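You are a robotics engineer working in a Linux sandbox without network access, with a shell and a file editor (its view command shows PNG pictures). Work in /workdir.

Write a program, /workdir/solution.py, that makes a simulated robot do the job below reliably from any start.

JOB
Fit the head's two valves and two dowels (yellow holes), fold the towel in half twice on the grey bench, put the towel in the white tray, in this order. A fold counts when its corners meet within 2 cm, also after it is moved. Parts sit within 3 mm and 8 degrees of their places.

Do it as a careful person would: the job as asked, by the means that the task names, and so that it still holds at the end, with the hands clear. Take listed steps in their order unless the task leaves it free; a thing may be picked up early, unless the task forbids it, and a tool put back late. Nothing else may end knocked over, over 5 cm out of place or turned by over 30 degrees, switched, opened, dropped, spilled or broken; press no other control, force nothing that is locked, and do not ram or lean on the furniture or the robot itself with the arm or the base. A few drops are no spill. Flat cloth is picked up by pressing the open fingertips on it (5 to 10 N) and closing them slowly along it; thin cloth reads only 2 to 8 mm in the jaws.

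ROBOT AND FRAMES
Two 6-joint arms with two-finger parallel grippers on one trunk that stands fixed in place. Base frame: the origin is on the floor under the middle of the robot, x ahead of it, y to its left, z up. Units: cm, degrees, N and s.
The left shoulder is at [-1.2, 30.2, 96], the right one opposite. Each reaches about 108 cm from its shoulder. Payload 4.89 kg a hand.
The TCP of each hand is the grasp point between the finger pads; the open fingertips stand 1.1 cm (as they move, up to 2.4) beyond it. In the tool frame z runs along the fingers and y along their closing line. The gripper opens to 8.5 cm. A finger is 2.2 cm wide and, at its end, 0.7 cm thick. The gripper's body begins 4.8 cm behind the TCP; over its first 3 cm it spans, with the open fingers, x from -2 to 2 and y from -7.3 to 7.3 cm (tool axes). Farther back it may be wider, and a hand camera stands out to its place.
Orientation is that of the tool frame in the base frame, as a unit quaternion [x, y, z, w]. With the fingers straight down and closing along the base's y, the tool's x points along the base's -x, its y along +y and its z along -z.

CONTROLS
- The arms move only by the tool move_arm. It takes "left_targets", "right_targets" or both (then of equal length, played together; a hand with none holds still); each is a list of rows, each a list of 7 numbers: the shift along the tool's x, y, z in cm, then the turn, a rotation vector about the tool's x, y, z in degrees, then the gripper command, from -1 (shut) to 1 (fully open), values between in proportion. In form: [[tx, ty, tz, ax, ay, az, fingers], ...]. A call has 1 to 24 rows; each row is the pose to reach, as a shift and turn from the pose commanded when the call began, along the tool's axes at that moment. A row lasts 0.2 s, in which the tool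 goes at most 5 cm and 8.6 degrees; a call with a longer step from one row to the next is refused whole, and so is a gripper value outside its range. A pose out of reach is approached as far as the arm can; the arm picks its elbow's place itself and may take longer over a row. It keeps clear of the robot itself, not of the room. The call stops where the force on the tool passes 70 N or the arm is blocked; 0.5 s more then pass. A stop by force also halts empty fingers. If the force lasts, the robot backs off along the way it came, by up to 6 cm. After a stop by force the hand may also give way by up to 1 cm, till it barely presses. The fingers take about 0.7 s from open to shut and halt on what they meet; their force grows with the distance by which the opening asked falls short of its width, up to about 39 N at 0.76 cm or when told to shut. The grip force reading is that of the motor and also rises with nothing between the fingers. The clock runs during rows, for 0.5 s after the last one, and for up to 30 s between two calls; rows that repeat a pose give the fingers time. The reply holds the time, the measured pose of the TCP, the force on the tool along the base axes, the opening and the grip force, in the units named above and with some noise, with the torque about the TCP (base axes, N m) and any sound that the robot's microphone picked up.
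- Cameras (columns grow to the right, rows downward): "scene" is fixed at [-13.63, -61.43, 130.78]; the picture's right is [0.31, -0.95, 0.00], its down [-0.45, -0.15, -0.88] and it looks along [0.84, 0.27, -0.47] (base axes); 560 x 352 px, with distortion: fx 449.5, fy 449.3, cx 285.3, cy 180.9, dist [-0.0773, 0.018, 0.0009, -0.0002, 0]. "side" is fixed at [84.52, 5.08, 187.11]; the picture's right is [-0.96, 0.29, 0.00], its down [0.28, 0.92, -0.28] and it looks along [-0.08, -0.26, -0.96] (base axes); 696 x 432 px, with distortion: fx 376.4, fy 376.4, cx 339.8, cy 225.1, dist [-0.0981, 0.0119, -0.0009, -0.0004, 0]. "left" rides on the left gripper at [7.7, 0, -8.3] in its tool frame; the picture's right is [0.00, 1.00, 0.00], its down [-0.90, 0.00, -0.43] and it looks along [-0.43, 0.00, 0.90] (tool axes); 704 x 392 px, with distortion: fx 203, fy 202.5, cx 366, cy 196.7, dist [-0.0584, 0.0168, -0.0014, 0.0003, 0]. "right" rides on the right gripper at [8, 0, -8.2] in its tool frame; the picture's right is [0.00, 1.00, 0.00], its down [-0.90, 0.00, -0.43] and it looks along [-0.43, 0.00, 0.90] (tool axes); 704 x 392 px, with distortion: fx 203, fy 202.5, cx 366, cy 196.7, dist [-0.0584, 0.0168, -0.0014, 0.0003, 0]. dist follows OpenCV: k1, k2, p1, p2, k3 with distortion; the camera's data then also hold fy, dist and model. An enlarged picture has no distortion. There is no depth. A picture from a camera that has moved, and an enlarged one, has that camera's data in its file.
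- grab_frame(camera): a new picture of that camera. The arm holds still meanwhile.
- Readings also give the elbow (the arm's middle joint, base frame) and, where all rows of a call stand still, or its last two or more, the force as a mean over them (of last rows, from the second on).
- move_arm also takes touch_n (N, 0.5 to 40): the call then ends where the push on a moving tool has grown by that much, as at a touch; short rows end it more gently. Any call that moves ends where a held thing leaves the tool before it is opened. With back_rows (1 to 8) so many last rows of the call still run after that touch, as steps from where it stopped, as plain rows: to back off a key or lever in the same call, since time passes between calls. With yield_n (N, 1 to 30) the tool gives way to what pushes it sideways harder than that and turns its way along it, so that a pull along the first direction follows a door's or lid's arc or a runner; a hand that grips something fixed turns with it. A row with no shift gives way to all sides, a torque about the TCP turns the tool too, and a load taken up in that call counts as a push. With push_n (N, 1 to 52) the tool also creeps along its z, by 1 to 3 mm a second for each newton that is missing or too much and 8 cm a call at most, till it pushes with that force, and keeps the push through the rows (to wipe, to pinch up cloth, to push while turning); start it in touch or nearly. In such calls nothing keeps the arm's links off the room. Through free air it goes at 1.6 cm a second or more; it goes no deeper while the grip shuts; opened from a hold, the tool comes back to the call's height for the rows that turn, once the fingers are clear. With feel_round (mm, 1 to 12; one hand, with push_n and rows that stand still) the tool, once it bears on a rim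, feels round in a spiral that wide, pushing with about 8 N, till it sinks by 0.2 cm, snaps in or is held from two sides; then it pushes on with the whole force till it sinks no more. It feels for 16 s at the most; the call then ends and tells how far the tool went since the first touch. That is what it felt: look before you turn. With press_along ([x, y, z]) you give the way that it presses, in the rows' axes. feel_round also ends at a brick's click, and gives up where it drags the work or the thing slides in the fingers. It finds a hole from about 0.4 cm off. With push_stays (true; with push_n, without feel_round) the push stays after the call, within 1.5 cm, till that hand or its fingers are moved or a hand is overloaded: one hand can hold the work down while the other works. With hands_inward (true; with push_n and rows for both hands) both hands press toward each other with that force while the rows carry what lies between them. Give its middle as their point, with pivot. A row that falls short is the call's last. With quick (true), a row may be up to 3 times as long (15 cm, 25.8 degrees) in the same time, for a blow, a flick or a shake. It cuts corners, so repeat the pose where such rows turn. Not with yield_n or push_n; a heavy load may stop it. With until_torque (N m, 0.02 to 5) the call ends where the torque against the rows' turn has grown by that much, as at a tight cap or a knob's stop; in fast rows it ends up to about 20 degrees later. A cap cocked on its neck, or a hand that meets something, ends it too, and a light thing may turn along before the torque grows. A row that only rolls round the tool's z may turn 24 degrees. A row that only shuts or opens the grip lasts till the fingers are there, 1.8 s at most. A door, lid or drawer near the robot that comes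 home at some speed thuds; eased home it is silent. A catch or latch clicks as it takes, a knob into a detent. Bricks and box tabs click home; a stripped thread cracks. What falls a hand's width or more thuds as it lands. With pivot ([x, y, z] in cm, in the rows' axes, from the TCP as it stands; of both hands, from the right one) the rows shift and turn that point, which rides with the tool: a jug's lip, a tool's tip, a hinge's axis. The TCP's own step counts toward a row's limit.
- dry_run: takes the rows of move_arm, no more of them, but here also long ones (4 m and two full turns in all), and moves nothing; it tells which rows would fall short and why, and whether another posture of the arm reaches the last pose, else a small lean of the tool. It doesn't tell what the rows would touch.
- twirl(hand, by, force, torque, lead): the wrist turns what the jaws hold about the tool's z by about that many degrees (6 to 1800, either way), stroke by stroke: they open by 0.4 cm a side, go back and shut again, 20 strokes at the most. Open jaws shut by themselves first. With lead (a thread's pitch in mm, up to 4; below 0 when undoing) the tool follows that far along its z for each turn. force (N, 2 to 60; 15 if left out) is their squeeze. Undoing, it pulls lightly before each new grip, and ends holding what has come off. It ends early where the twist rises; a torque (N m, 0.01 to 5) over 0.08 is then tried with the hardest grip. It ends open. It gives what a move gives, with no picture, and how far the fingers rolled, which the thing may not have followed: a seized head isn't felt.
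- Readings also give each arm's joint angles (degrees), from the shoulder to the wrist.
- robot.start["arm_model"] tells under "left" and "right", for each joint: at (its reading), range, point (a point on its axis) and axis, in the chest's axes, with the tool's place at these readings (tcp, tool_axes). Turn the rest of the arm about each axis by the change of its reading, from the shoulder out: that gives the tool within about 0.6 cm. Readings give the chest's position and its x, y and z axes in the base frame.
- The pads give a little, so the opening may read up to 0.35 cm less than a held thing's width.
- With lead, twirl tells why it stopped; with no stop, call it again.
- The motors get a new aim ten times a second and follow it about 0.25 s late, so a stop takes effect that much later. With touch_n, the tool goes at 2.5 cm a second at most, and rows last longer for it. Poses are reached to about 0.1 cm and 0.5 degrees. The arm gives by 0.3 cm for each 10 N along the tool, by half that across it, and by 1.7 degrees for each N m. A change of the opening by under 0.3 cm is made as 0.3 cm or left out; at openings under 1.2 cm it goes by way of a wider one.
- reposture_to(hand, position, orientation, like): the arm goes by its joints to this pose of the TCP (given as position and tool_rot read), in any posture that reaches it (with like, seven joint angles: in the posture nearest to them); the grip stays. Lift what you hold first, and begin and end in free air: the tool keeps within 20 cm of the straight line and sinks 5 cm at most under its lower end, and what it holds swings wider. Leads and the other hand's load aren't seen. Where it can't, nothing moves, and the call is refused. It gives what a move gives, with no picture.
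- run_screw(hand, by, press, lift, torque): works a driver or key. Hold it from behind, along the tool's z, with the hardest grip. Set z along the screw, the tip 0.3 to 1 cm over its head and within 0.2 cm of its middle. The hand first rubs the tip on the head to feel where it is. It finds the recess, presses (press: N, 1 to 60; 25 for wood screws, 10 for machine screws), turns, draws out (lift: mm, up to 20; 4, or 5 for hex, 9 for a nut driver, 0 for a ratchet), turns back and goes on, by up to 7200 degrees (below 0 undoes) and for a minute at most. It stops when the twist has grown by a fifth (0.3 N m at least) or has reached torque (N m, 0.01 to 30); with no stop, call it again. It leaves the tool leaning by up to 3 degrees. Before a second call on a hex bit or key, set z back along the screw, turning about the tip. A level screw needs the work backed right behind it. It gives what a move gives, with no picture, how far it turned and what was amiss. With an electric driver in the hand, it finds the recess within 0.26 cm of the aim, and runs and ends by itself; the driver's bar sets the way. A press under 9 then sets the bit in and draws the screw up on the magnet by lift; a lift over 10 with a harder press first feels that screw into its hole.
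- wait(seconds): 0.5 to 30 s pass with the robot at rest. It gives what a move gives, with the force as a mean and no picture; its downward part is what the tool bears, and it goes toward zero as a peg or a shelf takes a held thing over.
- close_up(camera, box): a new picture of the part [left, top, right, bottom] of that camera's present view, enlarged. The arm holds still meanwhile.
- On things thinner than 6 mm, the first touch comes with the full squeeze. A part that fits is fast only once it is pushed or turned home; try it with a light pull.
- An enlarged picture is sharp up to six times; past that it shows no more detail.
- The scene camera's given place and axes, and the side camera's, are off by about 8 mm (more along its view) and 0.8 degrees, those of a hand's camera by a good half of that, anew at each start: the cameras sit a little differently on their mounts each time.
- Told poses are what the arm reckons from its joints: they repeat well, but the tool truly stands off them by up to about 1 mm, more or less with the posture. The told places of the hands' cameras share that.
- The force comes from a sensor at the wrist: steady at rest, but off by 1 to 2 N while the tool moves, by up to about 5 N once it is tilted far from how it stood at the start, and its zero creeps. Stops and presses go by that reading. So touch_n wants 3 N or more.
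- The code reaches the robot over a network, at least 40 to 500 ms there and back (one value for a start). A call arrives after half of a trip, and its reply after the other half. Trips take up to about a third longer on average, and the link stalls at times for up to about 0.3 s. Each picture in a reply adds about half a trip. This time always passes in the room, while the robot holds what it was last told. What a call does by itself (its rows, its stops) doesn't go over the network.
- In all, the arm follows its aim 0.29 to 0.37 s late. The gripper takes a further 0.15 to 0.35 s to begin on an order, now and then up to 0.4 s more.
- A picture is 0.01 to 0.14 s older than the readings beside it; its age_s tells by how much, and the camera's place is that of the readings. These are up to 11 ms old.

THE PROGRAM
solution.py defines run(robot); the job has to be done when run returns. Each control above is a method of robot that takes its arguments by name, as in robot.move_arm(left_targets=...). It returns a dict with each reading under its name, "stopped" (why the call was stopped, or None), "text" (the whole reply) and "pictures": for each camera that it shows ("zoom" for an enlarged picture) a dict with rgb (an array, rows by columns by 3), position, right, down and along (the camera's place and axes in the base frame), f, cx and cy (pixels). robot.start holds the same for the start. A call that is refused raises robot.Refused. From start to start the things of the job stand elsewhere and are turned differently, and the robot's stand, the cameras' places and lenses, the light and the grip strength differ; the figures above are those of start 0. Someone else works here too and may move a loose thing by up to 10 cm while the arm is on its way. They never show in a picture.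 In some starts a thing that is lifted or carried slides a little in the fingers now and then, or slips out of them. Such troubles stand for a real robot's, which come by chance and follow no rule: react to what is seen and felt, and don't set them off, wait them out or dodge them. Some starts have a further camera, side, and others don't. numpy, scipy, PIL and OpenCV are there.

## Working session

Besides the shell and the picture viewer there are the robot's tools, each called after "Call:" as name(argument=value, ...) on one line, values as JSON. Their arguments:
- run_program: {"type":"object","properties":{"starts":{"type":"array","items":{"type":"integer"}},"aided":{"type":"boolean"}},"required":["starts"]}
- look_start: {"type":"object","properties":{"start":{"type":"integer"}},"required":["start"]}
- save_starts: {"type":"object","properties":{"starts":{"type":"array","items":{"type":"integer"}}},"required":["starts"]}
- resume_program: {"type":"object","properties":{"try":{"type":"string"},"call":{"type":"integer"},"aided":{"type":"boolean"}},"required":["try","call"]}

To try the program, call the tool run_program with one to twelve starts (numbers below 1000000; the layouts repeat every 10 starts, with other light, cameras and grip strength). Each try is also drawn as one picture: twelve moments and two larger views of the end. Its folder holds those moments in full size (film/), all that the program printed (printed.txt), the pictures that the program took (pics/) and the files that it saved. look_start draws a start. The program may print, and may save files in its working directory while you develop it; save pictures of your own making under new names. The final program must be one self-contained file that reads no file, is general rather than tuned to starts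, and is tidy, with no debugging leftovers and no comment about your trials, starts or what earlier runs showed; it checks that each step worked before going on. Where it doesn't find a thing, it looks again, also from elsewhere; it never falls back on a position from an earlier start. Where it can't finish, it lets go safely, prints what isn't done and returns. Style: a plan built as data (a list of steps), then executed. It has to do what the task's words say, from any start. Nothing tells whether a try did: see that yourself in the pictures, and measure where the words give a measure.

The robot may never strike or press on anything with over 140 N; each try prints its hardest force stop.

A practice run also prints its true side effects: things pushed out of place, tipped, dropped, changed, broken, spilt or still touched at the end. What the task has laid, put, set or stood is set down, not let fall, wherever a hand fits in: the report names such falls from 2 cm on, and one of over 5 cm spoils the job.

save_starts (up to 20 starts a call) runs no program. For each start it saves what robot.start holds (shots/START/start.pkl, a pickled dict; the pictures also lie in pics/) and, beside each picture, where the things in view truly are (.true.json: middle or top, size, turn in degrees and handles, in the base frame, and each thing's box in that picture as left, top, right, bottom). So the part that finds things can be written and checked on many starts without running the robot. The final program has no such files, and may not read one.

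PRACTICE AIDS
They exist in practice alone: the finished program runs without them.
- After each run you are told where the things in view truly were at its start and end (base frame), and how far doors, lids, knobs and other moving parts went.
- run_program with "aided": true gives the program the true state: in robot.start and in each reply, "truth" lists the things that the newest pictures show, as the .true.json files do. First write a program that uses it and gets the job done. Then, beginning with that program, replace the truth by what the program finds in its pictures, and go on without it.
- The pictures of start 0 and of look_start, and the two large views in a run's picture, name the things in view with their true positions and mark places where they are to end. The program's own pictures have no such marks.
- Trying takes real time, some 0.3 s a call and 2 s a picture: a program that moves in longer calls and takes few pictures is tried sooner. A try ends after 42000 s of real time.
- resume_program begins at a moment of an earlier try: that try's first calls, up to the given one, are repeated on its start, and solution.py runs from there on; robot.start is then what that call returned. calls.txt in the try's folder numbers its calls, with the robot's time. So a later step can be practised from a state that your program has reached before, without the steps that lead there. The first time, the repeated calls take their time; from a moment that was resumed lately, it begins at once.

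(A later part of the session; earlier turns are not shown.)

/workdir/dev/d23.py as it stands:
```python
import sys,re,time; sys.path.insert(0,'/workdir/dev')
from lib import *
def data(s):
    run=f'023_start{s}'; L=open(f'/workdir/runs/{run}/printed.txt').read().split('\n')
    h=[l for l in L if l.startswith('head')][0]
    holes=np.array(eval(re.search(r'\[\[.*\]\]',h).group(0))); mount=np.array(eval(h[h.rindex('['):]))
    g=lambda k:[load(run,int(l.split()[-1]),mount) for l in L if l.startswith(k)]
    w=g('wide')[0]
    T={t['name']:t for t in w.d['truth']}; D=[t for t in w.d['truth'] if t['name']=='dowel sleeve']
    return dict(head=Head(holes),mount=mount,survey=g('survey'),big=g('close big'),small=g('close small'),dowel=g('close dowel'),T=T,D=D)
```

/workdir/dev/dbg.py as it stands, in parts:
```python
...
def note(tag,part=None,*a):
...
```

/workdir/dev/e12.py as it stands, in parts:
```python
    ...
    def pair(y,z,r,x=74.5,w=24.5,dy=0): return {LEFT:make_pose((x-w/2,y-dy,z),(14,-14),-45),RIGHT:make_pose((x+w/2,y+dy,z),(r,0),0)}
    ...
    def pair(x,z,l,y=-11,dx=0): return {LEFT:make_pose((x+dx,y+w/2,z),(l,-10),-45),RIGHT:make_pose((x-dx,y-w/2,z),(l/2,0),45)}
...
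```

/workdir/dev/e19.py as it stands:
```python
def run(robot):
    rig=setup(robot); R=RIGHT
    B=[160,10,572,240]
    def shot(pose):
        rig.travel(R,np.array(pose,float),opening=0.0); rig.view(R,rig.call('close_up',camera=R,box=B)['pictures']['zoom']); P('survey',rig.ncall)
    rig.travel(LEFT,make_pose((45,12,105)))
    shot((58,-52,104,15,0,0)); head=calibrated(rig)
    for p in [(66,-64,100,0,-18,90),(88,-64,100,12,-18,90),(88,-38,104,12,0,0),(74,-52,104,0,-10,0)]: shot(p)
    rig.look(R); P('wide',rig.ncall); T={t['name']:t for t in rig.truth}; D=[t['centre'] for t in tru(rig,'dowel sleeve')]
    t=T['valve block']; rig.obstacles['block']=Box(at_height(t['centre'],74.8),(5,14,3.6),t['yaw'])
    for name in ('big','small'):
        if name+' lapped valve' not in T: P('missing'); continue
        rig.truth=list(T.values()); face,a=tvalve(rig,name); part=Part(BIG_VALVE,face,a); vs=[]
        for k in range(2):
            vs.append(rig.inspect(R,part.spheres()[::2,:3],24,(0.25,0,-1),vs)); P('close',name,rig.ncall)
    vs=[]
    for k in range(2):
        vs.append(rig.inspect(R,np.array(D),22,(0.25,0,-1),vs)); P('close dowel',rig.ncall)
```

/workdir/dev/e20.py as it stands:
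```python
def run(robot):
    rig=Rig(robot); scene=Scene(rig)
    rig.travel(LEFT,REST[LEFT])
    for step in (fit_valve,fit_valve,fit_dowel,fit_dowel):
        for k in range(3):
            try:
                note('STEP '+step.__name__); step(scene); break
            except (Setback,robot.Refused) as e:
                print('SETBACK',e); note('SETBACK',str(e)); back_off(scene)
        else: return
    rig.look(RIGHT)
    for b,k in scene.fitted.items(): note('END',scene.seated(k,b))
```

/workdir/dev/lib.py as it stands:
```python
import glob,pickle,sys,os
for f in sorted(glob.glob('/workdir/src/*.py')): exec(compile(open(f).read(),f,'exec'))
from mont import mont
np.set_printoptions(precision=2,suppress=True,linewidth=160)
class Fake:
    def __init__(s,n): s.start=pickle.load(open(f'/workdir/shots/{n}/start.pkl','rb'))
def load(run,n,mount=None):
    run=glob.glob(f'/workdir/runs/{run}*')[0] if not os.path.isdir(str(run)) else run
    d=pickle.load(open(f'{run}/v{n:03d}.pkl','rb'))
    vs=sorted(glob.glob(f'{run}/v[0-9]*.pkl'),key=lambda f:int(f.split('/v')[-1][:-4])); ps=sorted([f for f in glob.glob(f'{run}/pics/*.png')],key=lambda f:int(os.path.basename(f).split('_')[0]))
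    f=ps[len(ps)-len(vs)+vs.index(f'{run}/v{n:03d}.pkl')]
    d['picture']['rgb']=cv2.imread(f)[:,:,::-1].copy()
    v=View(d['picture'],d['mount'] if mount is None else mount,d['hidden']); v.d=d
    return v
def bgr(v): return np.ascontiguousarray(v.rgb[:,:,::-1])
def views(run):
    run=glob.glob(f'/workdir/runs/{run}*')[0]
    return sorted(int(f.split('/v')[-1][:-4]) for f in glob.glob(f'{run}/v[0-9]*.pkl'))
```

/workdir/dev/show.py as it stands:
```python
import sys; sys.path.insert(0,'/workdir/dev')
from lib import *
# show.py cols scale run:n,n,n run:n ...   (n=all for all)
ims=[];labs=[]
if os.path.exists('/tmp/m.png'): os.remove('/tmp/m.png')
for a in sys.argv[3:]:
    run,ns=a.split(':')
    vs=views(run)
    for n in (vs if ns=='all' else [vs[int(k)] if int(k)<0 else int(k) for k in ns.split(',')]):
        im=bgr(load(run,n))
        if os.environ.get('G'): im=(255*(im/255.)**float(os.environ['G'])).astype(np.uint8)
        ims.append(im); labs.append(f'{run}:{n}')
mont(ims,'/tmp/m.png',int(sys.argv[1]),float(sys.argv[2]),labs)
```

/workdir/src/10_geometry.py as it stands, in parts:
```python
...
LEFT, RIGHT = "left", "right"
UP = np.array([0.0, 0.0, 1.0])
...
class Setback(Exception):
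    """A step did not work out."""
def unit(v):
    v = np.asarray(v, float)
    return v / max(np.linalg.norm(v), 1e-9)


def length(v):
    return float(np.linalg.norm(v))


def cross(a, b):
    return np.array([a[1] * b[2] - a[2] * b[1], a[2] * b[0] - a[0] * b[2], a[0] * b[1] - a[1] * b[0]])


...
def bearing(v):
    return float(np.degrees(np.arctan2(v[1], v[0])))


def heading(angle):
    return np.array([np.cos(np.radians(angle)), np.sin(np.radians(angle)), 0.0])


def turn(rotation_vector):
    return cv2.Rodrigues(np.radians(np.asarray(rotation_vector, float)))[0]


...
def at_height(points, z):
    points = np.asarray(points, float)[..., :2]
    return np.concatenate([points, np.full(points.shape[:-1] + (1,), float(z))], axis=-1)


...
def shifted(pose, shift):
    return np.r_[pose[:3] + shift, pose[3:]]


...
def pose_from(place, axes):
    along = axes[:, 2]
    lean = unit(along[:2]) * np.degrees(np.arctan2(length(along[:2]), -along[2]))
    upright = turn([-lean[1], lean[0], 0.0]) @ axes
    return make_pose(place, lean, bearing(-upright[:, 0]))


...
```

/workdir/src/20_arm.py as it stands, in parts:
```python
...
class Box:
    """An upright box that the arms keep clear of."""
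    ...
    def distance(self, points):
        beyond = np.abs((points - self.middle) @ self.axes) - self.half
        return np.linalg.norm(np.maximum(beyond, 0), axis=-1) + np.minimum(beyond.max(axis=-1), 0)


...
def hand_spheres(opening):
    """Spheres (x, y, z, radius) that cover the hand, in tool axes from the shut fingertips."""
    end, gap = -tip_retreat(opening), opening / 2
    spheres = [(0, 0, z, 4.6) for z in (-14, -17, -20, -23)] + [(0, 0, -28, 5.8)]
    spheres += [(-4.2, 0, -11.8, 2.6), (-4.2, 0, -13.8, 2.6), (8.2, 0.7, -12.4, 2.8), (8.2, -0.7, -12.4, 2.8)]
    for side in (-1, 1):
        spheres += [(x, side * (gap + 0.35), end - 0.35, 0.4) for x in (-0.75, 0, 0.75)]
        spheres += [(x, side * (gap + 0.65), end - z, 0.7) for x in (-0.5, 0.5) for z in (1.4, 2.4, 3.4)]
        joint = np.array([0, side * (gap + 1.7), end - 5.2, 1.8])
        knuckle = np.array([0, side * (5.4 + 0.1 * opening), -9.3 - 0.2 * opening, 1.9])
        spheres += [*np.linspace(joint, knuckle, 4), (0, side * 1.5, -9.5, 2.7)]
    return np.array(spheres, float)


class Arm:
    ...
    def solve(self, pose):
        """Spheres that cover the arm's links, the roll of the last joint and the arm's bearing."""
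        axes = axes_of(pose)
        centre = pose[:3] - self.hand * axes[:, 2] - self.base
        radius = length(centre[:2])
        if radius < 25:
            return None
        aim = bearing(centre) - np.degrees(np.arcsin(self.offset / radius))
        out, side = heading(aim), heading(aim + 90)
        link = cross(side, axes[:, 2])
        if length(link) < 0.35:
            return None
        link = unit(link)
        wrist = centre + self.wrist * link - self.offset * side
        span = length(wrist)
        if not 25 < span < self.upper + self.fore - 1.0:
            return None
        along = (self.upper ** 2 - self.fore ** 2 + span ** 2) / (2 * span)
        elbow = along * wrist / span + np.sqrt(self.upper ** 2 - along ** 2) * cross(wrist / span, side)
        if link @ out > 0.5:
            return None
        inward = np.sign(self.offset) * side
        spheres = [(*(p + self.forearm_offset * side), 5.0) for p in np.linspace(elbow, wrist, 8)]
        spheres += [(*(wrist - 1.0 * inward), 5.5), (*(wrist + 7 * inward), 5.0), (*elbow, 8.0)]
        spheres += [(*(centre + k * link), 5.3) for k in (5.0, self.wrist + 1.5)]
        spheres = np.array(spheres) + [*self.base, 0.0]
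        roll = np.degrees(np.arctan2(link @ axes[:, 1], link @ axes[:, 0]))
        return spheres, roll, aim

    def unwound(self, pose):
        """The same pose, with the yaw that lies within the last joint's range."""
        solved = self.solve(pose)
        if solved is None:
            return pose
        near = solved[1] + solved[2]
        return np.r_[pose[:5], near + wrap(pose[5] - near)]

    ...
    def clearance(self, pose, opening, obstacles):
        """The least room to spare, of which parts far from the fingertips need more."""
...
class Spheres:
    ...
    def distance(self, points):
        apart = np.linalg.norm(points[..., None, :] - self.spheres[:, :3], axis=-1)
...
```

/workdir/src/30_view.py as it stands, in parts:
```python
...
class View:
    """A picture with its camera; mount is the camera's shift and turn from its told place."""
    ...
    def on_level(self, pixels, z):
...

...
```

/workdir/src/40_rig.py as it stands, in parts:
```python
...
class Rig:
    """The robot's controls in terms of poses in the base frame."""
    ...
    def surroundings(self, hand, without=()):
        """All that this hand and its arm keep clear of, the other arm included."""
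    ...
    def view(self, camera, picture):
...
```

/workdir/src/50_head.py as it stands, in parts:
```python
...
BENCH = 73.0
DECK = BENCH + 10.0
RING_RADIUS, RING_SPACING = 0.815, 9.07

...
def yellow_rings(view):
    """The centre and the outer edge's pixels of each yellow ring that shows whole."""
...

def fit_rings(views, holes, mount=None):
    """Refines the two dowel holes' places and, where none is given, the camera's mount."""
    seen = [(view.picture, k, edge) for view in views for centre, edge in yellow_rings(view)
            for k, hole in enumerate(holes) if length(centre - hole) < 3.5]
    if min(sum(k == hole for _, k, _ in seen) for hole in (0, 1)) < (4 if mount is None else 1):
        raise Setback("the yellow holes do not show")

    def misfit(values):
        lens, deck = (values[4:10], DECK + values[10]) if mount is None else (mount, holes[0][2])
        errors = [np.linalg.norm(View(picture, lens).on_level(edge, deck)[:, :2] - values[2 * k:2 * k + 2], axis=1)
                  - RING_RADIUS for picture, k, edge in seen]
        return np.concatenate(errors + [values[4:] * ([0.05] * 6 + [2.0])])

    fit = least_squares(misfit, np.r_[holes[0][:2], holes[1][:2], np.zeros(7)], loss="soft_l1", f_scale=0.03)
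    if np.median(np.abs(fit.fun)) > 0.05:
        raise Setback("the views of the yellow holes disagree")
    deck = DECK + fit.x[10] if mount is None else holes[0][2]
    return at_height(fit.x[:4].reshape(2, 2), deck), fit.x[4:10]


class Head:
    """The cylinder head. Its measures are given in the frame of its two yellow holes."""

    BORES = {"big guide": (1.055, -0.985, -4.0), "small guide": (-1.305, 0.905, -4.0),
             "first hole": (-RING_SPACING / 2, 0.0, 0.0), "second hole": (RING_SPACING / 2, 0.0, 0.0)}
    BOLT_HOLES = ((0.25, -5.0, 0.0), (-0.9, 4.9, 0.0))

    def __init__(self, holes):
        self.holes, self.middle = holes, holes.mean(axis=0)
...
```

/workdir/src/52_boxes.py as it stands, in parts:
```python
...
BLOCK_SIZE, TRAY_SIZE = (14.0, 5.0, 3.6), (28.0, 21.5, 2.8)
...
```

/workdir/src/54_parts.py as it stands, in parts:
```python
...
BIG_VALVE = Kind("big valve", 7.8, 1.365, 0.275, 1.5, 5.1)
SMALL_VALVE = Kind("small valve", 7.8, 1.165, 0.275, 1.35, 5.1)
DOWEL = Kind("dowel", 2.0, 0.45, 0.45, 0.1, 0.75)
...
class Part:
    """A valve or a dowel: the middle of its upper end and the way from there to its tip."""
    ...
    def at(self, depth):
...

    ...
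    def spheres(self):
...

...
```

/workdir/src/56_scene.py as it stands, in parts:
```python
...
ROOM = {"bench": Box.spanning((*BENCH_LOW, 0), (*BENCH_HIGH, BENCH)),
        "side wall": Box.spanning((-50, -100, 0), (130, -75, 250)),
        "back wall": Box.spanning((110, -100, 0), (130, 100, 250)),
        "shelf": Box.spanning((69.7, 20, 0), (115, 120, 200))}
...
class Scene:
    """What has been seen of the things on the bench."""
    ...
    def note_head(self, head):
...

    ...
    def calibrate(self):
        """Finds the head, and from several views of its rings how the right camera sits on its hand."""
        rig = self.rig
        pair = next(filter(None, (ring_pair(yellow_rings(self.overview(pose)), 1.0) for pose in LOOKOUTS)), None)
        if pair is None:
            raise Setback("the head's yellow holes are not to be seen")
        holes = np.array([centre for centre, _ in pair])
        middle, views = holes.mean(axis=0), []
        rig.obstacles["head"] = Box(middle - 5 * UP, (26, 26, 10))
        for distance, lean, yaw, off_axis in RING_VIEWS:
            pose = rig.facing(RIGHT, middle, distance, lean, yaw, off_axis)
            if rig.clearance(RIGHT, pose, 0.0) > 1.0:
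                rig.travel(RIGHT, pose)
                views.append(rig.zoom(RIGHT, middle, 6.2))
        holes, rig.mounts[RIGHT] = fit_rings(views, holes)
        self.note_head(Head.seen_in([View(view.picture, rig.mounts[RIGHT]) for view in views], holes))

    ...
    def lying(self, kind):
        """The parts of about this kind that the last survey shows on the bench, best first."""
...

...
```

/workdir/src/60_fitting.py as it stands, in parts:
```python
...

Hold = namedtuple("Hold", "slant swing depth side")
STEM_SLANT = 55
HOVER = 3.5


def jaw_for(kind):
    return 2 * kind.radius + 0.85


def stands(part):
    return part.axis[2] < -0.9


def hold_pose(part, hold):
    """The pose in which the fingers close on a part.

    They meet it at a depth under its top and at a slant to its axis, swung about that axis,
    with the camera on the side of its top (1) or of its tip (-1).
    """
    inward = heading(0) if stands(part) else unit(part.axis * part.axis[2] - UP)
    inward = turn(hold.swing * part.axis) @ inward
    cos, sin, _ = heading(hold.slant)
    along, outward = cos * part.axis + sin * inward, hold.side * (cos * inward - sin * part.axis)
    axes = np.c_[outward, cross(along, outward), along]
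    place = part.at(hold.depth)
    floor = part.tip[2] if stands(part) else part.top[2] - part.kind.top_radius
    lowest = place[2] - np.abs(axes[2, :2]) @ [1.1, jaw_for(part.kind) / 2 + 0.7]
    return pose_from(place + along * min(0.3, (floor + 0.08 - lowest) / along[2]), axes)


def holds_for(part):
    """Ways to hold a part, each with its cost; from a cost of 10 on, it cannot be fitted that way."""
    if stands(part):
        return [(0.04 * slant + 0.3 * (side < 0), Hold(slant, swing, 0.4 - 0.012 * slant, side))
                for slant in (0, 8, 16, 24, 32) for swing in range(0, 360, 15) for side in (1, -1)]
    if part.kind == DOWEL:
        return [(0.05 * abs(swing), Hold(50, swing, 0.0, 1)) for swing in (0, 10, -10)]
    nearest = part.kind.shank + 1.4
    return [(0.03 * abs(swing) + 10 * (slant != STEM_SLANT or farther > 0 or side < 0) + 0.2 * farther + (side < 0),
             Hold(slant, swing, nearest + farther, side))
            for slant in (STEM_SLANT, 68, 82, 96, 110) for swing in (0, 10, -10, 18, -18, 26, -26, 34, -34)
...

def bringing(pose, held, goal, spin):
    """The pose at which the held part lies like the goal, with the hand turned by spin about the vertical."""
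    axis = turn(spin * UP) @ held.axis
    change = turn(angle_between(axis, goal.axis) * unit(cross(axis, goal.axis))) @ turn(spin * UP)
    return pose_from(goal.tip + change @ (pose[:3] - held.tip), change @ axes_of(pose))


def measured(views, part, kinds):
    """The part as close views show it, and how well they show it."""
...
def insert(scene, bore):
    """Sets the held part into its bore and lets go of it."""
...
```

```bash
cd /workdir && for s in 21 22 23 29 28; do echo $s; grep -E "close|last" runs/025_start$s/log.txt | cut -c1-130; done; for s in 20 21 22 24; do echo $s; grep -E "touch|felt|pressed|SETB" runs/025_start$s/log.txt | cut -c1-30,100-190 | grep -v '^ *\[' | head -0; grep -E " touch |felt|pressed|SETB" runs/025_start$s/log.txt | grep -v '^ *\[' | cut -c1-100; done
```

```text
21
30 55s close big valve < big l [-0.03, 0.08, 0.02] tilt 82 82 > 0.57
33 65s last big valve < big l [-0.16, -0.21, 0.02] tilt 82 82 > 0.42 [-0.14, -0.26, 0.0]
80 166s close small valve < small [-0.16, -0.06, 0.02] tilt 83 83 > 0.53
98 205s close small valve < big l [40.23, 59.01, -4.08] tilt 0 83 > 0.12
102 215s close small valve < small [41.26, -4.05, 0.02] tilt 83 83 > 0.25
106 224s close small valve < big l [4.17, 60.65, -4.08] tilt 0 83 > 0.11
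110 232s close small valve < small [0.41, -0.78, 0.02] tilt 83 83 > 0.3
128 266s close small valve < small [-0.06, -0.05, 0.02] tilt 83 83 > 0.58
22
30 51s close small valve < small [-0.06, 0.03, -0.07] tilt 79 78 > 0.65
33 62s last small valve < small [-0.01, -0.04, -0.06] tilt 79 78 > 0.3 [0.03, 0.01, 0.0]
56 138s close small valve < small [0.01, -0.11, 0.02] tilt 83 83 > 0.77
58 141s last small valve < small [0.0, -0.1, 0.02] tilt 83 83 > 0.61 [-0.03, 0.01, 0.0]
101 224s close big valve < big l [0.01, -0.07, 0.02] tilt 82 82 > 0.68
119 257s close big valve < big l [0.01, -0.07, 0.02] tilt 82 82 > 0.66
137 292s close big valve < big l [-0.02, -0.06, 0.02] tilt 82 82 > 0.62
23
30 57s close small valve < small [-0.02, 0.02, 0.02] tilt 83 83 > 0.56
48 99s close small valve < small [-0.02, 0.03, 0.02] tilt 83 83 > 0.56
66 138s close small valve < small [-0.06, 0.0, 0.02] tilt 83 83 > 0.53
69 149s last small valve < small [0.16, 0.05, 0.02] tilt 83 83 > 0.51 [0.22, 0.05, 0.0]
29
30 54s close small valve < small [-0.06, -0.02, 0.02] tilt 83 83 > 0.72
32 59s last small valve < small [-0.01, 0.08, 0.02] tilt 83 83 > 0.51 [0.07, 0.1, 0.0]
76 155s close big valve < big l [-0.06, -0.07, 0.02] tilt 82 82 > 0.67
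94 190s close big valve < big l [-0.06, -0.08, 0.02] tilt 82 82 > 0.69
112 225s close big valve < big l [-0.05, -0.06, 0.02] tilt 82 82 > 0.66
28
30 54s close big valve < big l [0.09, 0.17, 0.02] tilt 82 82 > 0.57
33 64s last big valve < big l [0.02, 0.16, 0.02] tilt 82 82 > 0.39 [-0.07, -0.02, 0.0]
77 155s close small valve < small [0.08, 0.06, -0.08] tilt 77 76 > 0.52
79 157s last small valve < small [0.12, 0.05, -0.07] tilt 77 76 > 0.55 [0.04, 0.0, 0.0]
103 206s close small valve < small [0.13, 0.08, -0.1] tilt 77 76 > 0.55
105 208s last small valve < small [0.09, 0.11, -0.11] tilt 77 76 > 0.53 [-0.03, 0.08, 0.0]
127 252s close small valve < small [0.07, 0.09, -0.15] tilt 76 75 > 0.55
129 254s last small valve < small [0.12, 0.11, -0.13] tilt 76 75 > 0.54 [0.07, 0.05, 0.0]
20
42 71s touch [0.05, 0.02, -0.09, -0.15, -0.13, 0.09] [-0.4, -1.4, -2.1]
43 88s felt [0.1, 0.02, -0.12, 0.6, 1.21, -0.94] [-0.9, -0.4, 5.7]
44 105s felt [0.69, -0.16, -0.16, -0.09, 0.67, -0.0] [-0.3, 0.9, 3.4]
45 109s SETBACK the small valve did not find its bore
67 149s touch [-0.03, 0.02, -0.05, 0.07, -0.09, 0.07] [0.0, -1.0, -2.1]
68 155s felt [-0.04, 0.16, -1.89, -0.63, -0.87, 0.13] [0.1, -1.1, -1.8]
77 175s press touch -0.13 [0.1, 0.0, 0.4]
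78 178s pressed -0.14 [-1.8, 0.0, 6.2]
114 247s touch [0.05, 0.02, -0.09, 0.15, 0.02, 0.06] [2.0, 0.5, 1.6]
115 255s felt [0.07, -0.28, -2.05, 0.86, 0.19, 0.35] [3.1, 0.1, 2.2]
124 272s press touch -0.13 [-0.5, -0.3, 1.0]
125 275s pressed -0.15 [-1.9, -0.4, 7.0]
159 327s touch [-0.01, 0.01, -0.07, -0.09, 0.07, 0.32] [0.1, -0.2, 1.2]
160 329s felt [0.0, 0.02, -0.07, -0.07, -0.09, 0.32] [-0.5, -1.1, 13.7]
161 332s felt [-0.03, 0.11, -0.65, -0.15, 0.72, 0.32] [-0.8, -0.4, 1.5]
169 346s press touch 0.12 [-0.6, -0.2, 1.9]
170 349s pressed 0.1 [-2.6, -0.2, 12.4]
204 399s touch [0.02, -0.02, -0.19, 0.06, -0.18, 0.0] [0.0, -0.1, 0.7]
205 402s felt [0.03, 0.02, -0.25, 0.31, -0.21, 0.0] [-1.2, -1.0, 13.0]
206 419s felt [0.03, 0.03, -0.43, 0.02, -0.07, -0.98] [-4.5, -3.2, 9.4]
214 433s press touch 0.41 [-0.4, -0.1, 1.3]
215 436s pressed 0.38 [-1.5, -0.9, 12.4]
216 439s pressed -0.13 [-2.3, 1.5, 23.4]
21
43 85s touch [0.02, 0.06, -0.44, 0.02, -0.06, 0.04] [1.9, -1.4, -2.3]
44 103s felt [-0.31, -0.35, -2.18, -3.01, 2.27, 1.83] [7.3, -2.8, 3.7]
57 128s press touch -0.26 [0.5, -0.3, 0.5]
58 130s pressed -0.27 [-0.5, -0.1, 4.5]
80 166s SETBACK the hand has no room at the small valve
110 232s SETBACK the part is not where it seemed to be
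128 266s SETBACK the hand has no room at the small valve
22
43 81s touch [-0.0, 0.02, -0.02, 0.04, 0.1, 0.12] [0.2, -1.7, 0.4]
44 98s felt [0.12, -0.05, -0.22, 0.66, 0.12, -0.32] [0.0, -0.4, 9.5]
45 115s felt [0.25, 0.53, -0.45, 0.23, -0.02, 0.0] [-0.3, -1.0, 6.8]
46 119s SETBACK the small valve did not find its bore
68 162s touch [0.06, -0.0, -0.01, -0.14, -0.11, 0.29] [0.5, -1.0, 0.3]
69 168s felt [-0.1, 0.04, -1.77, 0.69, -0.19, 0.11] [-0.1, -1.8, 0.9]
78 184s press touch -0.06 [-0.1, 0.0, 1.0]
79 187s pressed -0.08 [-1.4, 0.0, 7.1]
101 224s SETBACK the hand has no room at the big valve
119 257s SETBACK the hand has no room at the big valve
137 292s SETBACK the hand has no room at the big valve
24
42 73s touch [-0.04, 0.01, -0.1, -0.15, 0.36, -0.03] [0.5, 0.4, 2.3]
43 80s felt [0.05, -0.24, -1.95, 1.3, 0.64, 0.07] [0.6, 0.4, 2.8]
52 98s press touch -0.11 [0.3, -0.4, 0.1]
53 101s pressed -0.13 [-1.3, -0.3, 6.4]
88 167s touch [0.03, 0.03, -0.16, -0.05, -0.03, -0.05] [-2.7, -2.1, -2.6]
89 175s felt [-0.07, 0.01, -2.0, 0.53, 1.09, -0.12] [-3.6, -1.2, -0.6]
102 197s press touch -0.13 [-0.2, -0.4, 0.7]
103 200s pressed -0.14 [-1.1, -0.6, 5.1]
137 252s touch [0.02, 0.01, -0.16, 0.07, -0.18, -0.14] [0.4, -0.6, -0.1]
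138 255s felt [0.05, -0.0, -0.21, 0.21, -0.26, -0.14] [0.1, 0.2, 11.5]
139 272s felt [0.06, 0.0, -0.33, -0.13, -0.35, -1.09] [-1.9, -5.3, 7.9]
140 274s SETBACK the dowel did not find its bore
147 281s SETBACK the head has moved
154 291s touch [-0.01, 0.0, -0.07, 0.22, 0.18, -0.0] [-0.4, 0.1, -0.4]
155 294s felt [0.02, -0.02, -0.09, -0.04, 0.37, -0.0] [1.0, -1.6, 12.9]
156 298s felt [0.1, -0.07, -0.81, 0.01, 0.72, -0.0] [-0.6, -0.4, 2.2]
164 312s press touch -0.07 [0.6, -0.2, 0.3]
165 314s pressed -0.08 [1.0, 1.0, 11.5]
199 369s touch [0.02, -0.06, -0.14, -0.09, -0.02, -0.0] [-0.1, -0.8, 0.2]
200 372s felt [0.04, -0.08, -0.77, 0.15, -0.11, 0.08] [-1.9, -2.5, 9.5]
208 388s press touch -0.05 [0.8, -0.6, 0.3]
209 391s pressed -0.16 [-0.2, -1.2, 12.2]
```

```bash
cd /workdir && for s in 20 22; do grep -E "in hand|last|close" runs/025_start$s/log.txt | head -4 | cut -c1-150; done; python3 dev/show.py 4 0.7 025_start28:77,79 025_start22:101,33 025_start23:30,69 025_start29:76 025_start21:110; sed -n 80,83p runs/025_start28/calls.txt | cut -c1-300
```

```text
30 47s close small valve < small [0.06, 0.01, 0.02] tilt 83 83 > 0.67
32 52s last small valve < small [0.0, 0.05, 0.02] tilt 83 83 > 0.34 [-0.04, 0.04, 0.0]
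36 59s in hand small valve < small [0.05, -0.0, 0.02] tilt 83 83 > 0.47 0.47 [-0.02, -0.0, -0.01, 0.02] [0.0, 0.59, 0.0]
39 63s in hand small valve < small [0.02, -0.01, -0.02] tilt 1 0 > 0.49 0.49 [-0.01, 0.02, -0.03, 0.02] [0.0, 0.61, 0.0]
30 51s close small valve < small [-0.06, 0.03, -0.07] tilt 79 78 > 0.65
33 62s last small valve < small [-0.01, -0.04, -0.06] tilt 79 78 > 0.3 [0.03, 0.01, 0.0]
37 70s in hand small valve < small [-0.08, -0.06, -0.06] tilt 79 77 > 0.61 0.58 [0.03, -0.05, 0.03, 0.03] [0.0, 0.67, 0.37]
40 74s in hand small valve < small [-0.01, 0.09, 0.02] tilt 1 0 > 0.62 0.61 [0.07, 0.0, 0.01, 0.01] [0.0, 0.64, 0.56]
80 160.8 s move_arm
81 162.4 s move_arm
82 164.0 s move_arm
83 165.4 s move_arm
```

View /tmp/m.png

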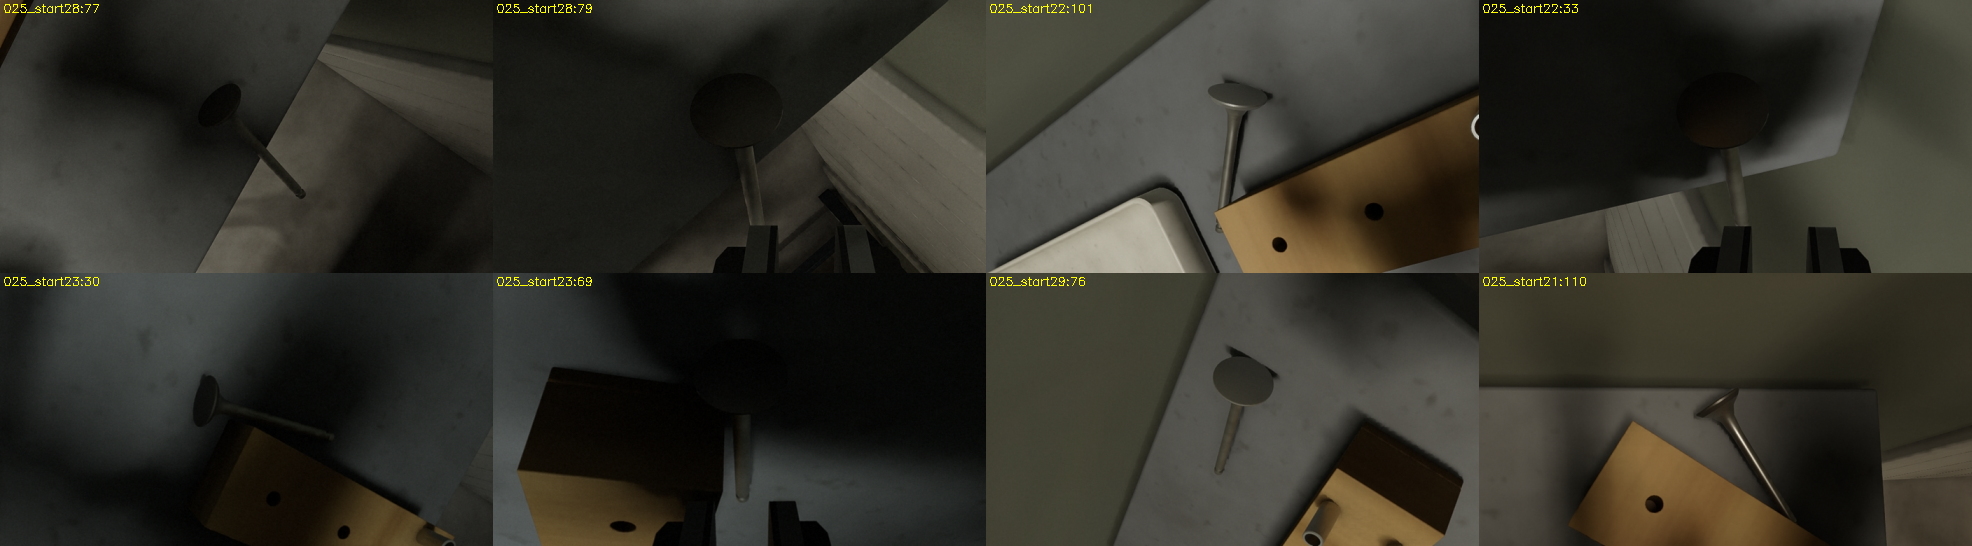

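```bash
cd /workdir
cat > /tmp/c.py <<'EOF'
import sys,time; sys.path.insert(0,'/workdir/dev')
from d23 import *
import lib
src=open('/workdir/src/50_head.py').read()
parts={}
for w,deck in ((2.0,83.0),(30.0,83.03)):
  ns=dict(vars(lib)); exec(src.replace('[2.0]','[%f]'%w).replace('BENCH + 10.0',str(deck)),ns); errs=[]
  for s in range(10,20):
    d=data(s); run=f'023_start{s}'; vs=[load(run,n,np.zeros(6)) for n in views(run)[1:6]]
    holes,mount=ns['fit_rings'](vs,d['head'].holes)
    out=[]
    for v in d['dowel']:
        v=View(v.picture,mount,v.hidden)
        for t in d['D']:
            p=Part(DOWEL,at_height(t['centre'],78.6),-UP); p,sc=measured([v],p,[DOWEL]); out.append((p.middle-t['centre'])[:2])
    for name in ('big','small'):
        t=d['T'][name+' lapped valve']; c=np.array(t['centre']); k=BIG_VALVE if name=='big' else SMALL_VALVE
        vv=[View(v.picture,mount,v.hidden) for v in d[name]]
        p,sc=max((measured(vv,Part.lying(k,c-3.9*heading(t['yaw']+90+a),t['yaw']+90+a),[k]) for a in (-30,-15,0,15,30)),key=lambda f:f[1])
        out.append((p.middle-c)[:2]); parts[s,name]=(p.top,p.axis)
    errs+=out
    print(s,holes[0][2].round(2),round(length(holes[0]-holes[1]),3),mount,np.abs(out).max().round(2))
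  print('rms',np.sqrt(np.mean(np.square(errs),axis=0)).round(3)*10)
pickle.dump(parts,open('/workdir/dev/parts.pkl','wb'))
EOF
python3 /tmp/c.py
```

```text
10 83.19 9.076 [-0.63  0.01 -0.94 -0.06 -0.4   0.2 ] 0.27
11 83.06 9.076 [-0.02 -0.16  0.73 -0.04 -0.02 -0.28] 0.12
12 83.03 9.105 [-0.27 -0.12  0.12  0.13  0.15 -0.06] 0.19
13 83.14 9.072 [ 0.29  0.04 -0.47 -0.01  0.42 -0.51] 0.14
14 83.03 9.047 [0.06 0.63 0.76 0.23 0.35 0.29] 0.13
15 83.0 9.102 [-0.02  0.25 -0.    0.12  0.1   0.23] 0.12
16 83.06 9.1 [ 0.7   0.12 -0.49  0.37  0.06 -0.29] 0.07
17 83.01 9.069 [-0.4   0.44  1.54 -0.24  0.34 -0.12] 0.38
18 83.01 9.081 [-0.45 -0.04 -0.17  0.15  0.44 -0.05] 0.13
19 83.03 9.085 [-0.27  0.22  0.85 -0.16  0.07  0.02] 0.12
rms [0.76 0.73]
10 83.03 9.074 [-0.63 -0.09 -0.83 -0.04 -0.39  0.2 ] 0.17
11 83.03 9.076 [-0.02 -0.17  0.75 -0.04 -0.01 -0.28] 0.11
12 83.03 9.105 [-0.27 -0.12  0.11  0.13  0.15 -0.06] 0.19
13 83.03 9.073 [ 0.29 -0.03 -0.4  -0.01  0.42 -0.51] 0.08
14 83.03 9.047 [0.06 0.63 0.77 0.23 0.35 0.29] 0.13
15 83.03 9.102 [-0.03  0.27 -0.02  0.12  0.1   0.23] 0.12
16 83.03 9.101 [ 0.7   0.1  -0.47  0.37  0.06 -0.29] 0.07
17 83.03 9.068 [-0.41  0.45  1.52 -0.24  0.34 -0.12] 0.23
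18 83.03 9.081 [-0.45 -0.02 -0.18  0.15  0.44 -0.05] 0.11
19 83.03 9.085 [-0.27  0.22  0.85 -0.16  0.07  0.02] 0.12
rms [0.67 0.61]
```

```bash
cd /workdir && cat > dev/ed.py <<'EOF'
def sub(f,a,b):
    f='/workdir/'+f; s=open(f).read(); assert a in s,(f,a); open(f,'w').write(s.replace(a,b,1))
def swap(f,start,end,b):
    f='/workdir/'+f; s=open(f).read(); i=s.index(start); j=s.index(end,i+1) if end else len(s); open(f,'w').write(s[:i]+b+s[j:])
EOF
cd dev && python3 - <<'EOF'
from ed import *
sub('src/50_head.py','DECK = BENCH + 10.0','DECK = BENCH + 10.03')
sub('src/50_head.py','0.815, 9.07','0.815, 9.08')
swap('src/50_head.py','def fit_rings','class Head','''def fit_rings(views, holes):
    """The places of the two dowel holes and the camera's mount with which the views agree best."""
    seen = [(view.picture, k, edge) for view in views for centre, edge in yellow_rings(view)
            for k, hole in enumerate(holes) if length(centre - hole) < 3.5]
    if min(sum(k == hole for _, k, _ in seen) for hole in (0, 1)) < 4:
        raise Setback("the yellow holes do not show")

    def misfit(values):
        errors = [np.linalg.norm(View(picture, values[4:]).on_level(edge, DECK)[:, :2] - values[2 * k:2 * k + 2], axis=1)
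                  - RING_RADIUS for picture, k, edge in seen]
        return np.concatenate([*errors, 0.05 * values[4:], [20 * (length(values[:2] - values[2:4]) - RING_SPACING)]])

    fit = least_squares(misfit, np.r_[holes[0][:2], holes[1][:2], np.zeros(6)], loss="soft_l1", f_scale=0.03)
    note("calibrated", None, len(seen), fit.x, np.percentile(np.abs(fit.fun), [50, 95]) * 10)
    if np.percentile(np.abs(fit.fun), 95) > 0.2:
        raise Setback("the views of the yellow holes disagree")
    return at_height(fit.x[:4].reshape(2, 2), DECK), fit.x[4:]


''')
swap('src/60_fitting.py','Hold = namedtuple','def bringing','''Hold = namedtuple("Hold", "slant swing depth side")
STEM_SLANT = 55
HOVER = 3.5
FOR_MOVING_ONLY = 10.0


def width_at(part, hold):
    return 2 * (part.kind.top_radius if hold.depth < part.kind.shank else part.kind.radius)


def jaw_for(part, hold):
    return width_at(part, hold) + 0.75


def stands(part):
    return part.axis[2] < -0.9


def hold_pose(part, hold):
    """The pose in which the fingers close on a part, and how far they reach past its axis.

    They meet it at a depth under its top and at a slant to its axis, swung about that axis,
    with the camera on the side of its top (1) or of its tip (-1).
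    """
    inward = heading(0) if stands(part) else unit(part.axis * part.axis[2] - UP)
    inward = turn(hold.swing * part.axis) @ inward
    cos, sin, _ = heading(hold.slant)
    along, outward = cos * part.axis + sin * inward, hold.side * (cos * inward - sin * part.axis)
    axes = np.c_[outward, cross(along, outward), along]
    place = part.at(hold.depth)
    floor = part.tip[2] if stands(part) else part.top[2] - part.kind.top_radius
    lowest = place[2] - np.abs(axes[2, :2]) @ [1.1, jaw_for(part, hold) / 2 + 0.68]
    bite = min(0.15 + 0.25 * width_at(part, hold), (floor + 0.06 - lowest) / along[2])
    return pose_from(place + bite * along, axes), bite


def holds_for(part):
    """Ways to hold a part, each with its cost."""
    if stands(part):
        return [(0.04 * slant + 0.3 * (side < 0), Hold(slant, swing, 0.35 - 0.012 * slant, side))
                for slant in (0, 8, 16, 24, 32) for swing in range(0, 360, 15) for side in (1, -1)]
    if part.kind == DOWEL:
        return [(0.05 * abs(swing), Hold(50, swing, 0.0, 1)) for swing in (0, 10, -10)]
    nearest = part.kind.shank + 1.4
    holds = [(0.03 * abs(swing), Hold(STEM_SLANT, swing, nearest, 1)) for swing in (0, 8, -8, 16, -16)]
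    holds += [(FOR_MOVING_ONLY + 0.02 * abs(swing) + 0.01 * abs(slant - 82) + 0.2 * abs(depth - 2.6) + 0.5 * (side < 0),
               Hold(slant, swing, depth, side))
              for slant in range(52, 125, 10) for swing in range(-32, 33, 8)
              for depth in (0.1, 2.6, 3.6, 4.6, 5.6, 6.6) for side in (1, -1)]
    return holds


def best_hold(rig, part):
    """The cheapest hold for which the hand has room, with its cost."""
    arm, things, best = rig.arms[RIGHT], rig.surroundings(RIGHT, ["bench"]), (np.inf, None)
    for cost, hold in sorted(holds_for(part)):
        if cost + 0.3 > best[0]:
            break
        (pose, bite), jaw = hold_pose(part, hold), jaw_for(part, hold)
        if bite < (0.0 if hold.depth < part.kind.shank else 0.15 - 0.6 * abs(heading(hold.slant)[0])):
            continue
        pose = arm.unwound(pose)
        room = min(arm.clearance(shifted(pose, rise * UP), jaw, things) for rise in (0.0, HOVER))
        if room > 0.05 and arm.clearance(pose, jaw, [ROOM["bench"]]) > -0.1:
            best = min(best, (cost + 0.5 / min(room, 1.5) + 0.002 * abs(pose[5]), hold), key=lambda pair: pair[0])
    return best


''')
EOF
cat > /tmp/g.py <<'EOF'
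import sys,time; sys.path.insert(0,'/workdir/dev')
from d23 import *
parts=pickle.load(open('/workdir/dev/parts.pkl','rb'))
for s in range(10,20):
    d=data(s); T=d['T']; rig=Rig(Fake(s)); sc=Scene(rig); sc.note_head(d['head'])
    rig.state=dict(rig.state,left_position=[45,12,107])
    t=T['valve block']; rig.obstacles['block']=Box(at_height(t['centre'],74.8),(5,14,3.6),t['yaw'])
    t=T['white tray']; rig.obstacles['tray']=Box(at_height(t.get('top',t.get('centre')),74.4),TRAY_SIZE,t['yaw'])
    for name in ('big','small'):
        p=Part(BIG_VALVE if name=='big' else SMALL_VALVE,*parts[s,name]); t0=time.time()
        cost,h=best_hold(rig,p)
        out=[]
        if h:
            pose,bite=hold_pose(p,h); out=[round(bite,2),round(rig.clearance(RIGHT,pose,jaw_for(p,h),['bench']),2)]
        print(s,name,p.top[:2],round(bearing(p.axis)),round(cost,1),h,*out,round(time.time()-t0,1))
EOF
python3 /tmp/g.py
```

```text
10 big [ 70.26 -68.41] -158 2.0 Hold(slant=55, swing=16, depth=2.9, side=1) 0.07 0.42 0.0
10 small [ 76.65 -66.  ] -104 0.6 Hold(slant=55, swing=0, depth=2.75, side=1) 0.29 1.41 0.0
11 big [ 81.34 -64.72] -153 1.1 Hold(slant=55, swing=16, depth=2.9, side=1) 0.07 1.86 0.0
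11 small [ 66.73 -73.5 ] 122 inf None 0.3
12 big [ 78.45 -70.02] 49 inf None 0.4
12 small [ 61.63 -69.19] -165 11.7 Hold(slant=82, swing=24, depth=0.1, side=1) 0.12 2.11 0.1
13 big [ 69.01 -73.77] 23 11.5 Hold(slant=82, swing=-32, depth=3.6, side=1) 0.09 0.77 0.3
13 small [ 75.2  -57.63] -167 12.5 Hold(slant=52, swing=8, depth=0.1, side=1) 0.26 0.4 0.3
14 big [ 81.49 -67.21] -141 1.1 Hold(slant=55, swing=16, depth=2.9, side=1) 0.07 1.86 0.0
14 small [ 67.33 -65.2 ] -24 0.6 Hold(slant=55, swing=-8, depth=2.75, side=1) 0.1 1.93 0.0
15 big [ 59.66 -43.56] -71 1.5 Hold(slant=55, swing=16, depth=2.9, side=1) 0.07 0.56 0.0
15 small [ 91.96 -64.69] -85 0.5 Hold(slant=55, swing=0, depth=2.75, side=1) 0.29 1.63 0.0
16 big [ 72.73 -60.4 ] 20 11.3 Hold(slant=122, swing=0, depth=4.6, side=1) -0.06 1.13 0.2
16 small [ 66.5  -60.17] 175 11.0 Hold(slant=102, swing=0, depth=2.6, side=1) 0.29 1.09 0.1
17 big [ 82.59 -65.29] 96 10.7 Hold(slant=102, swing=0, depth=2.6, side=1) 0.29 1.45 0.0
17 small [ 66.94 -58.18] 57 10.5 Hold(slant=82, swing=0, depth=2.6, side=1) 0.29 1.37 0.0
18 big [ 67.04 -69.46] -151 1.5 Hold(slant=55, swing=16, depth=2.9, side=1) 0.07 0.7 0.0
18 small [ 60.96 -62.95] 163 10.7 Hold(slant=82, swing=0, depth=2.6, side=1) 0.29 1.64 0.0
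19 big [ 63.98 -71.18] 8 inf None 0.4
19 small [ 78.81 -60.97] -103 3.6 Hold(slant=55, swing=-16, depth=2.75, side=1) -0.09 0.17 0.0
```

```bash
cd /workdir && cat > /tmp/g2.py <<'EOF'
import sys,time; sys.path.insert(0,'/workdir/dev')
from d23 import *
parts=pickle.load(open('/workdir/dev/parts.pkl','rb'))
for s,name in ((11,'small'),(12,'big'),(19,'big')):
    d=data(s); T=d['T']; rig=Rig(Fake(s)); sc=Scene(rig); sc.note_head(d['head'])
    rig.state=dict(rig.state,left_position=[45,12,107])
    t=T['valve block']; rig.obstacles['block']=Box(at_height(t['centre'],74.8),(5,14,3.6),t['yaw'])
    t=T['white tray']; rig.obstacles['tray']=Box(at_height(t.get('top',t.get('centre')),74.4),TRAY_SIZE,t['yaw'])
    p=Part(BIG_VALVE if name=='big' else SMALL_VALVE,*parts[s,name]); res=[]; arm=rig.arms[RIGHT]
    for slant,swing,depth,side in itertools.product(range(40,150,6),range(-44,45,4),(0.1,2.1,2.6,3.6,4.6,5.6,6.6),(1,-1)):
        h=Hold(slant,swing,depth,side); pose,bite=hold_pose(p,h); pose=arm.unwound(pose); sp=arm.spheres(pose,jaw_for(p,h))
        if sp is None or bite<-0.25: continue
        radii = sp[:, 3] + np.minimum(0.025 * np.linalg.norm(sp[:, :3] - pose[:3], axis=1), 0.6)
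        c={k:(round((o.distance(sp[:,:3])-radii).min(),2),int((o.distance(sp[:,:3])-radii).argmin())) for k,o in rig.obstacles.items() if k!='bench'}
        c={k:(float(v[0]),v[1]) for k,v in c.items() if v[0]<1.5}
        res.append((min([v[0] for v in c.values()]+[1.5]),tuple(h),round(float(bite),2),c))
    res.sort(key=lambda r:-r[0]); print(s,len(hand_spheres(1.0)))
    for r in res[:3]: print('  ',r)
    for r in [r for r in res if r[2]>0.05][:3]: print('  +',r)
EOF
python3 /tmp/g2.py
```

```text
11 37
   (0.3, (118, -16, 2.1, -1), -0.13, {'side wall': (0.32, 45), 'block': (0.3, 32)})
   (0.26, (118, -16, 2.6, -1), -0.21, {'side wall': (0.72, 45), 'block': (0.26, 32)})
   (0.08, (118, -12, 2.1, -1), -0.03, {'side wall': (0.79, 45), 'block': (0.08, 32)})
  + (0.05, (112, -8, 2.6, -1), 0.12, {'side wall': (0.14, 45), 'block': (0.05, 31)})
  + (-0.12, (118, -8, 2.1, -1), 0.07, {'side wall': (1.27, 45), 'block': (-0.12, 32)})
  + (-0.15, (112, -4, 2.1, -1), 0.28, {'side wall': (0.25, 45), 'block': (-0.15, 32)})
12 37
   (-0.16, (106, -4, 2.1, 1), 0.29, {'side wall': (-0.01, 45), 'block': (-0.16, 32)})
   (-0.16, (106, -4, 2.1, -1), 0.29, {'side wall': (-0.01, 45), 'block': (-0.16, 18)})
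   (-0.22, (112, 0, 2.1, 1), 0.29, {'side wall': (0.32, 45), 'block': (-0.22, 32), 'tray': (1.14, 18)})
  + (-0.16, (106, -4, 2.1, 1), 0.29, {'side wall': (-0.01, 45), 'block': (-0.16, 32)})
  + (-0.16, (106, -4, 2.1, -1), 0.29, {'side wall': (-0.01, 45), 'block': (-0.16, 18)})
  + (-0.22, (112, 0, 2.1, 1), 0.29, {'side wall': (0.32, 45), 'block': (-0.22, 32), 'tray': (1.14, 18)})
19 37
   (-0.11, (94, -20, 5.6, 1), -0.17, {'side wall': (-0.11, 45), 'block': (-0.09, 32)})
   (-0.11, (94, -20, 5.6, -1), -0.17, {'side wall': (-0.11, 45), 'block': (-0.09, 18)})
   (-0.14, (88, -20, 6.6, 1), -0.2, {'side wall': (-0.14, 45), 'block': (-0.12, 32)})
  + (-0.17, (76, -24, 2.1, 1), 0.29, {'side wall': (0.46, 21), 'block': (-0.17, 32)})
  + (-0.17, (76, -24, 2.1, -1), 0.29, {'side wall': (0.46, 35), 'block': (-0.17, 18)})
  + (-0.19, (82, -24, 2.1, 1), 0.29, {'side wall': (0.67, 21), 'block': (-0.19, 32)})
```

```bash
cd /workdir/dev && python3 - <<'EOF'
from ed import *
sub('src/20_arm.py','''        joint = np.array([0, side * (gap + 1.7), end - 5.2, 1.8])
''','''        spheres += [(x * width, side * (gap + y), end - z, 0.7) for x in (-1, 0, 1)
                    for width, y, z in ((1.4, 0.75, 4.45), (0.7, 1.6, 4.7), (0.85, 2.5, 5.1))]
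        joint = np.array([0, side * (gap + 2.1), end - 6.5, 1.75])
''')
sub('src/20_arm.py','(*(wrist - 1.0 * inward), 5.5)','(*(wrist - 0.7 * inward), 5.3)')
sub('src/60_fitting.py','''for slant in range(52, 125, 10) for swing in range(-32, 33, 8)
              for depth in (0.1, 2.6, 3.6, 4.6, 5.6, 6.6)''','''for slant in range(52, 125, 6) for swing in range(-32, 33, 4)
              for depth in (0.1, 2.5, 3.3, 4.1, 5.0, 6.0)''')
sub('src/60_fitting.py','abs(depth - 2.6)','abs(depth - 2.5)')
EOF
python3 /tmp/g.py
```

```text
10 big [ 70.26 -68.41] -158 1.4 Hold(slant=55, swing=16, depth=2.9, side=1) 0.07 0.88 0.0
10 small [ 76.65 -66.  ] -104 0.5 Hold(slant=55, swing=0, depth=2.75, side=1) 0.29 1.54 0.0
11 big [ 81.34 -64.72] -153 0.9 Hold(slant=55, swing=8, depth=2.9, side=1) 0.25 1.3 0.0
11 small [ 66.73 -73.5 ] 122 inf None 1.1
12 big [ 78.45 -70.02] 49 inf None 1.4
12 small [ 61.63 -69.19] -165 11.2 Hold(slant=76, swing=24, depth=2.5, side=1) 0.04 1.75 0.3
13 big [ 69.01 -73.77] 23 11.4 Hold(slant=88, swing=-32, depth=2.5, side=1) 0.16 0.74 1.0
13 small [ 75.2  -57.63] -167 12.4 Hold(slant=52, swing=12, depth=0.1, side=1) 0.09 0.49 1.2
14 big [ 81.49 -67.21] -141 1.1 Hold(slant=55, swing=16, depth=2.9, side=1) 0.07 1.86 0.0
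14 small [ 67.33 -65.2 ] -24 0.5 Hold(slant=55, swing=0, depth=2.75, side=1) 0.29 1.1 0.0
15 big [ 59.66 -43.56] -71 1.5 Hold(slant=55, swing=16, depth=2.9, side=1) 0.07 0.56 0.0
15 small [ 91.96 -64.69] -85 0.5 Hold(slant=55, swing=0, depth=2.75, side=1) 0.29 1.63 0.0
16 big [ 72.73 -60.4 ] 20 11.3 Hold(slant=124, swing=8, depth=3.3, side=1) -0.1 1.02 0.8
16 small [ 66.5  -60.17] 175 10.9 Hold(slant=94, swing=-4, depth=2.5, side=1) 0.29 1.5 0.3
17 big [ 82.59 -65.29] 96 10.6 Hold(slant=94, swing=0, depth=2.5, side=1) 0.29 1.96 0.1
17 small [ 66.94 -58.18] 57 1.7 Hold(slant=55, swing=-16, depth=2.75, side=1) -0.09 0.46 0.0
18 big [ 67.04 -69.46] -151 1.3 Hold(slant=55, swing=16, depth=2.9, side=1) 0.07 1.06 0.0
18 small [ 60.96 -62.95] 163 10.7 Hold(slant=82, swing=0, depth=2.5, side=1) 0.29 2.04 0.1
19 big [ 63.98 -71.18] 8 12.9 Hold(slant=94, swing=-20, depth=3.3, side=1) 0.18 0.23 1.5
19 small [ 78.81 -60.97] -103 3.6 Hold(slant=55, swing=-16, depth=2.75, side=1) -0.09 0.17 0.0
```

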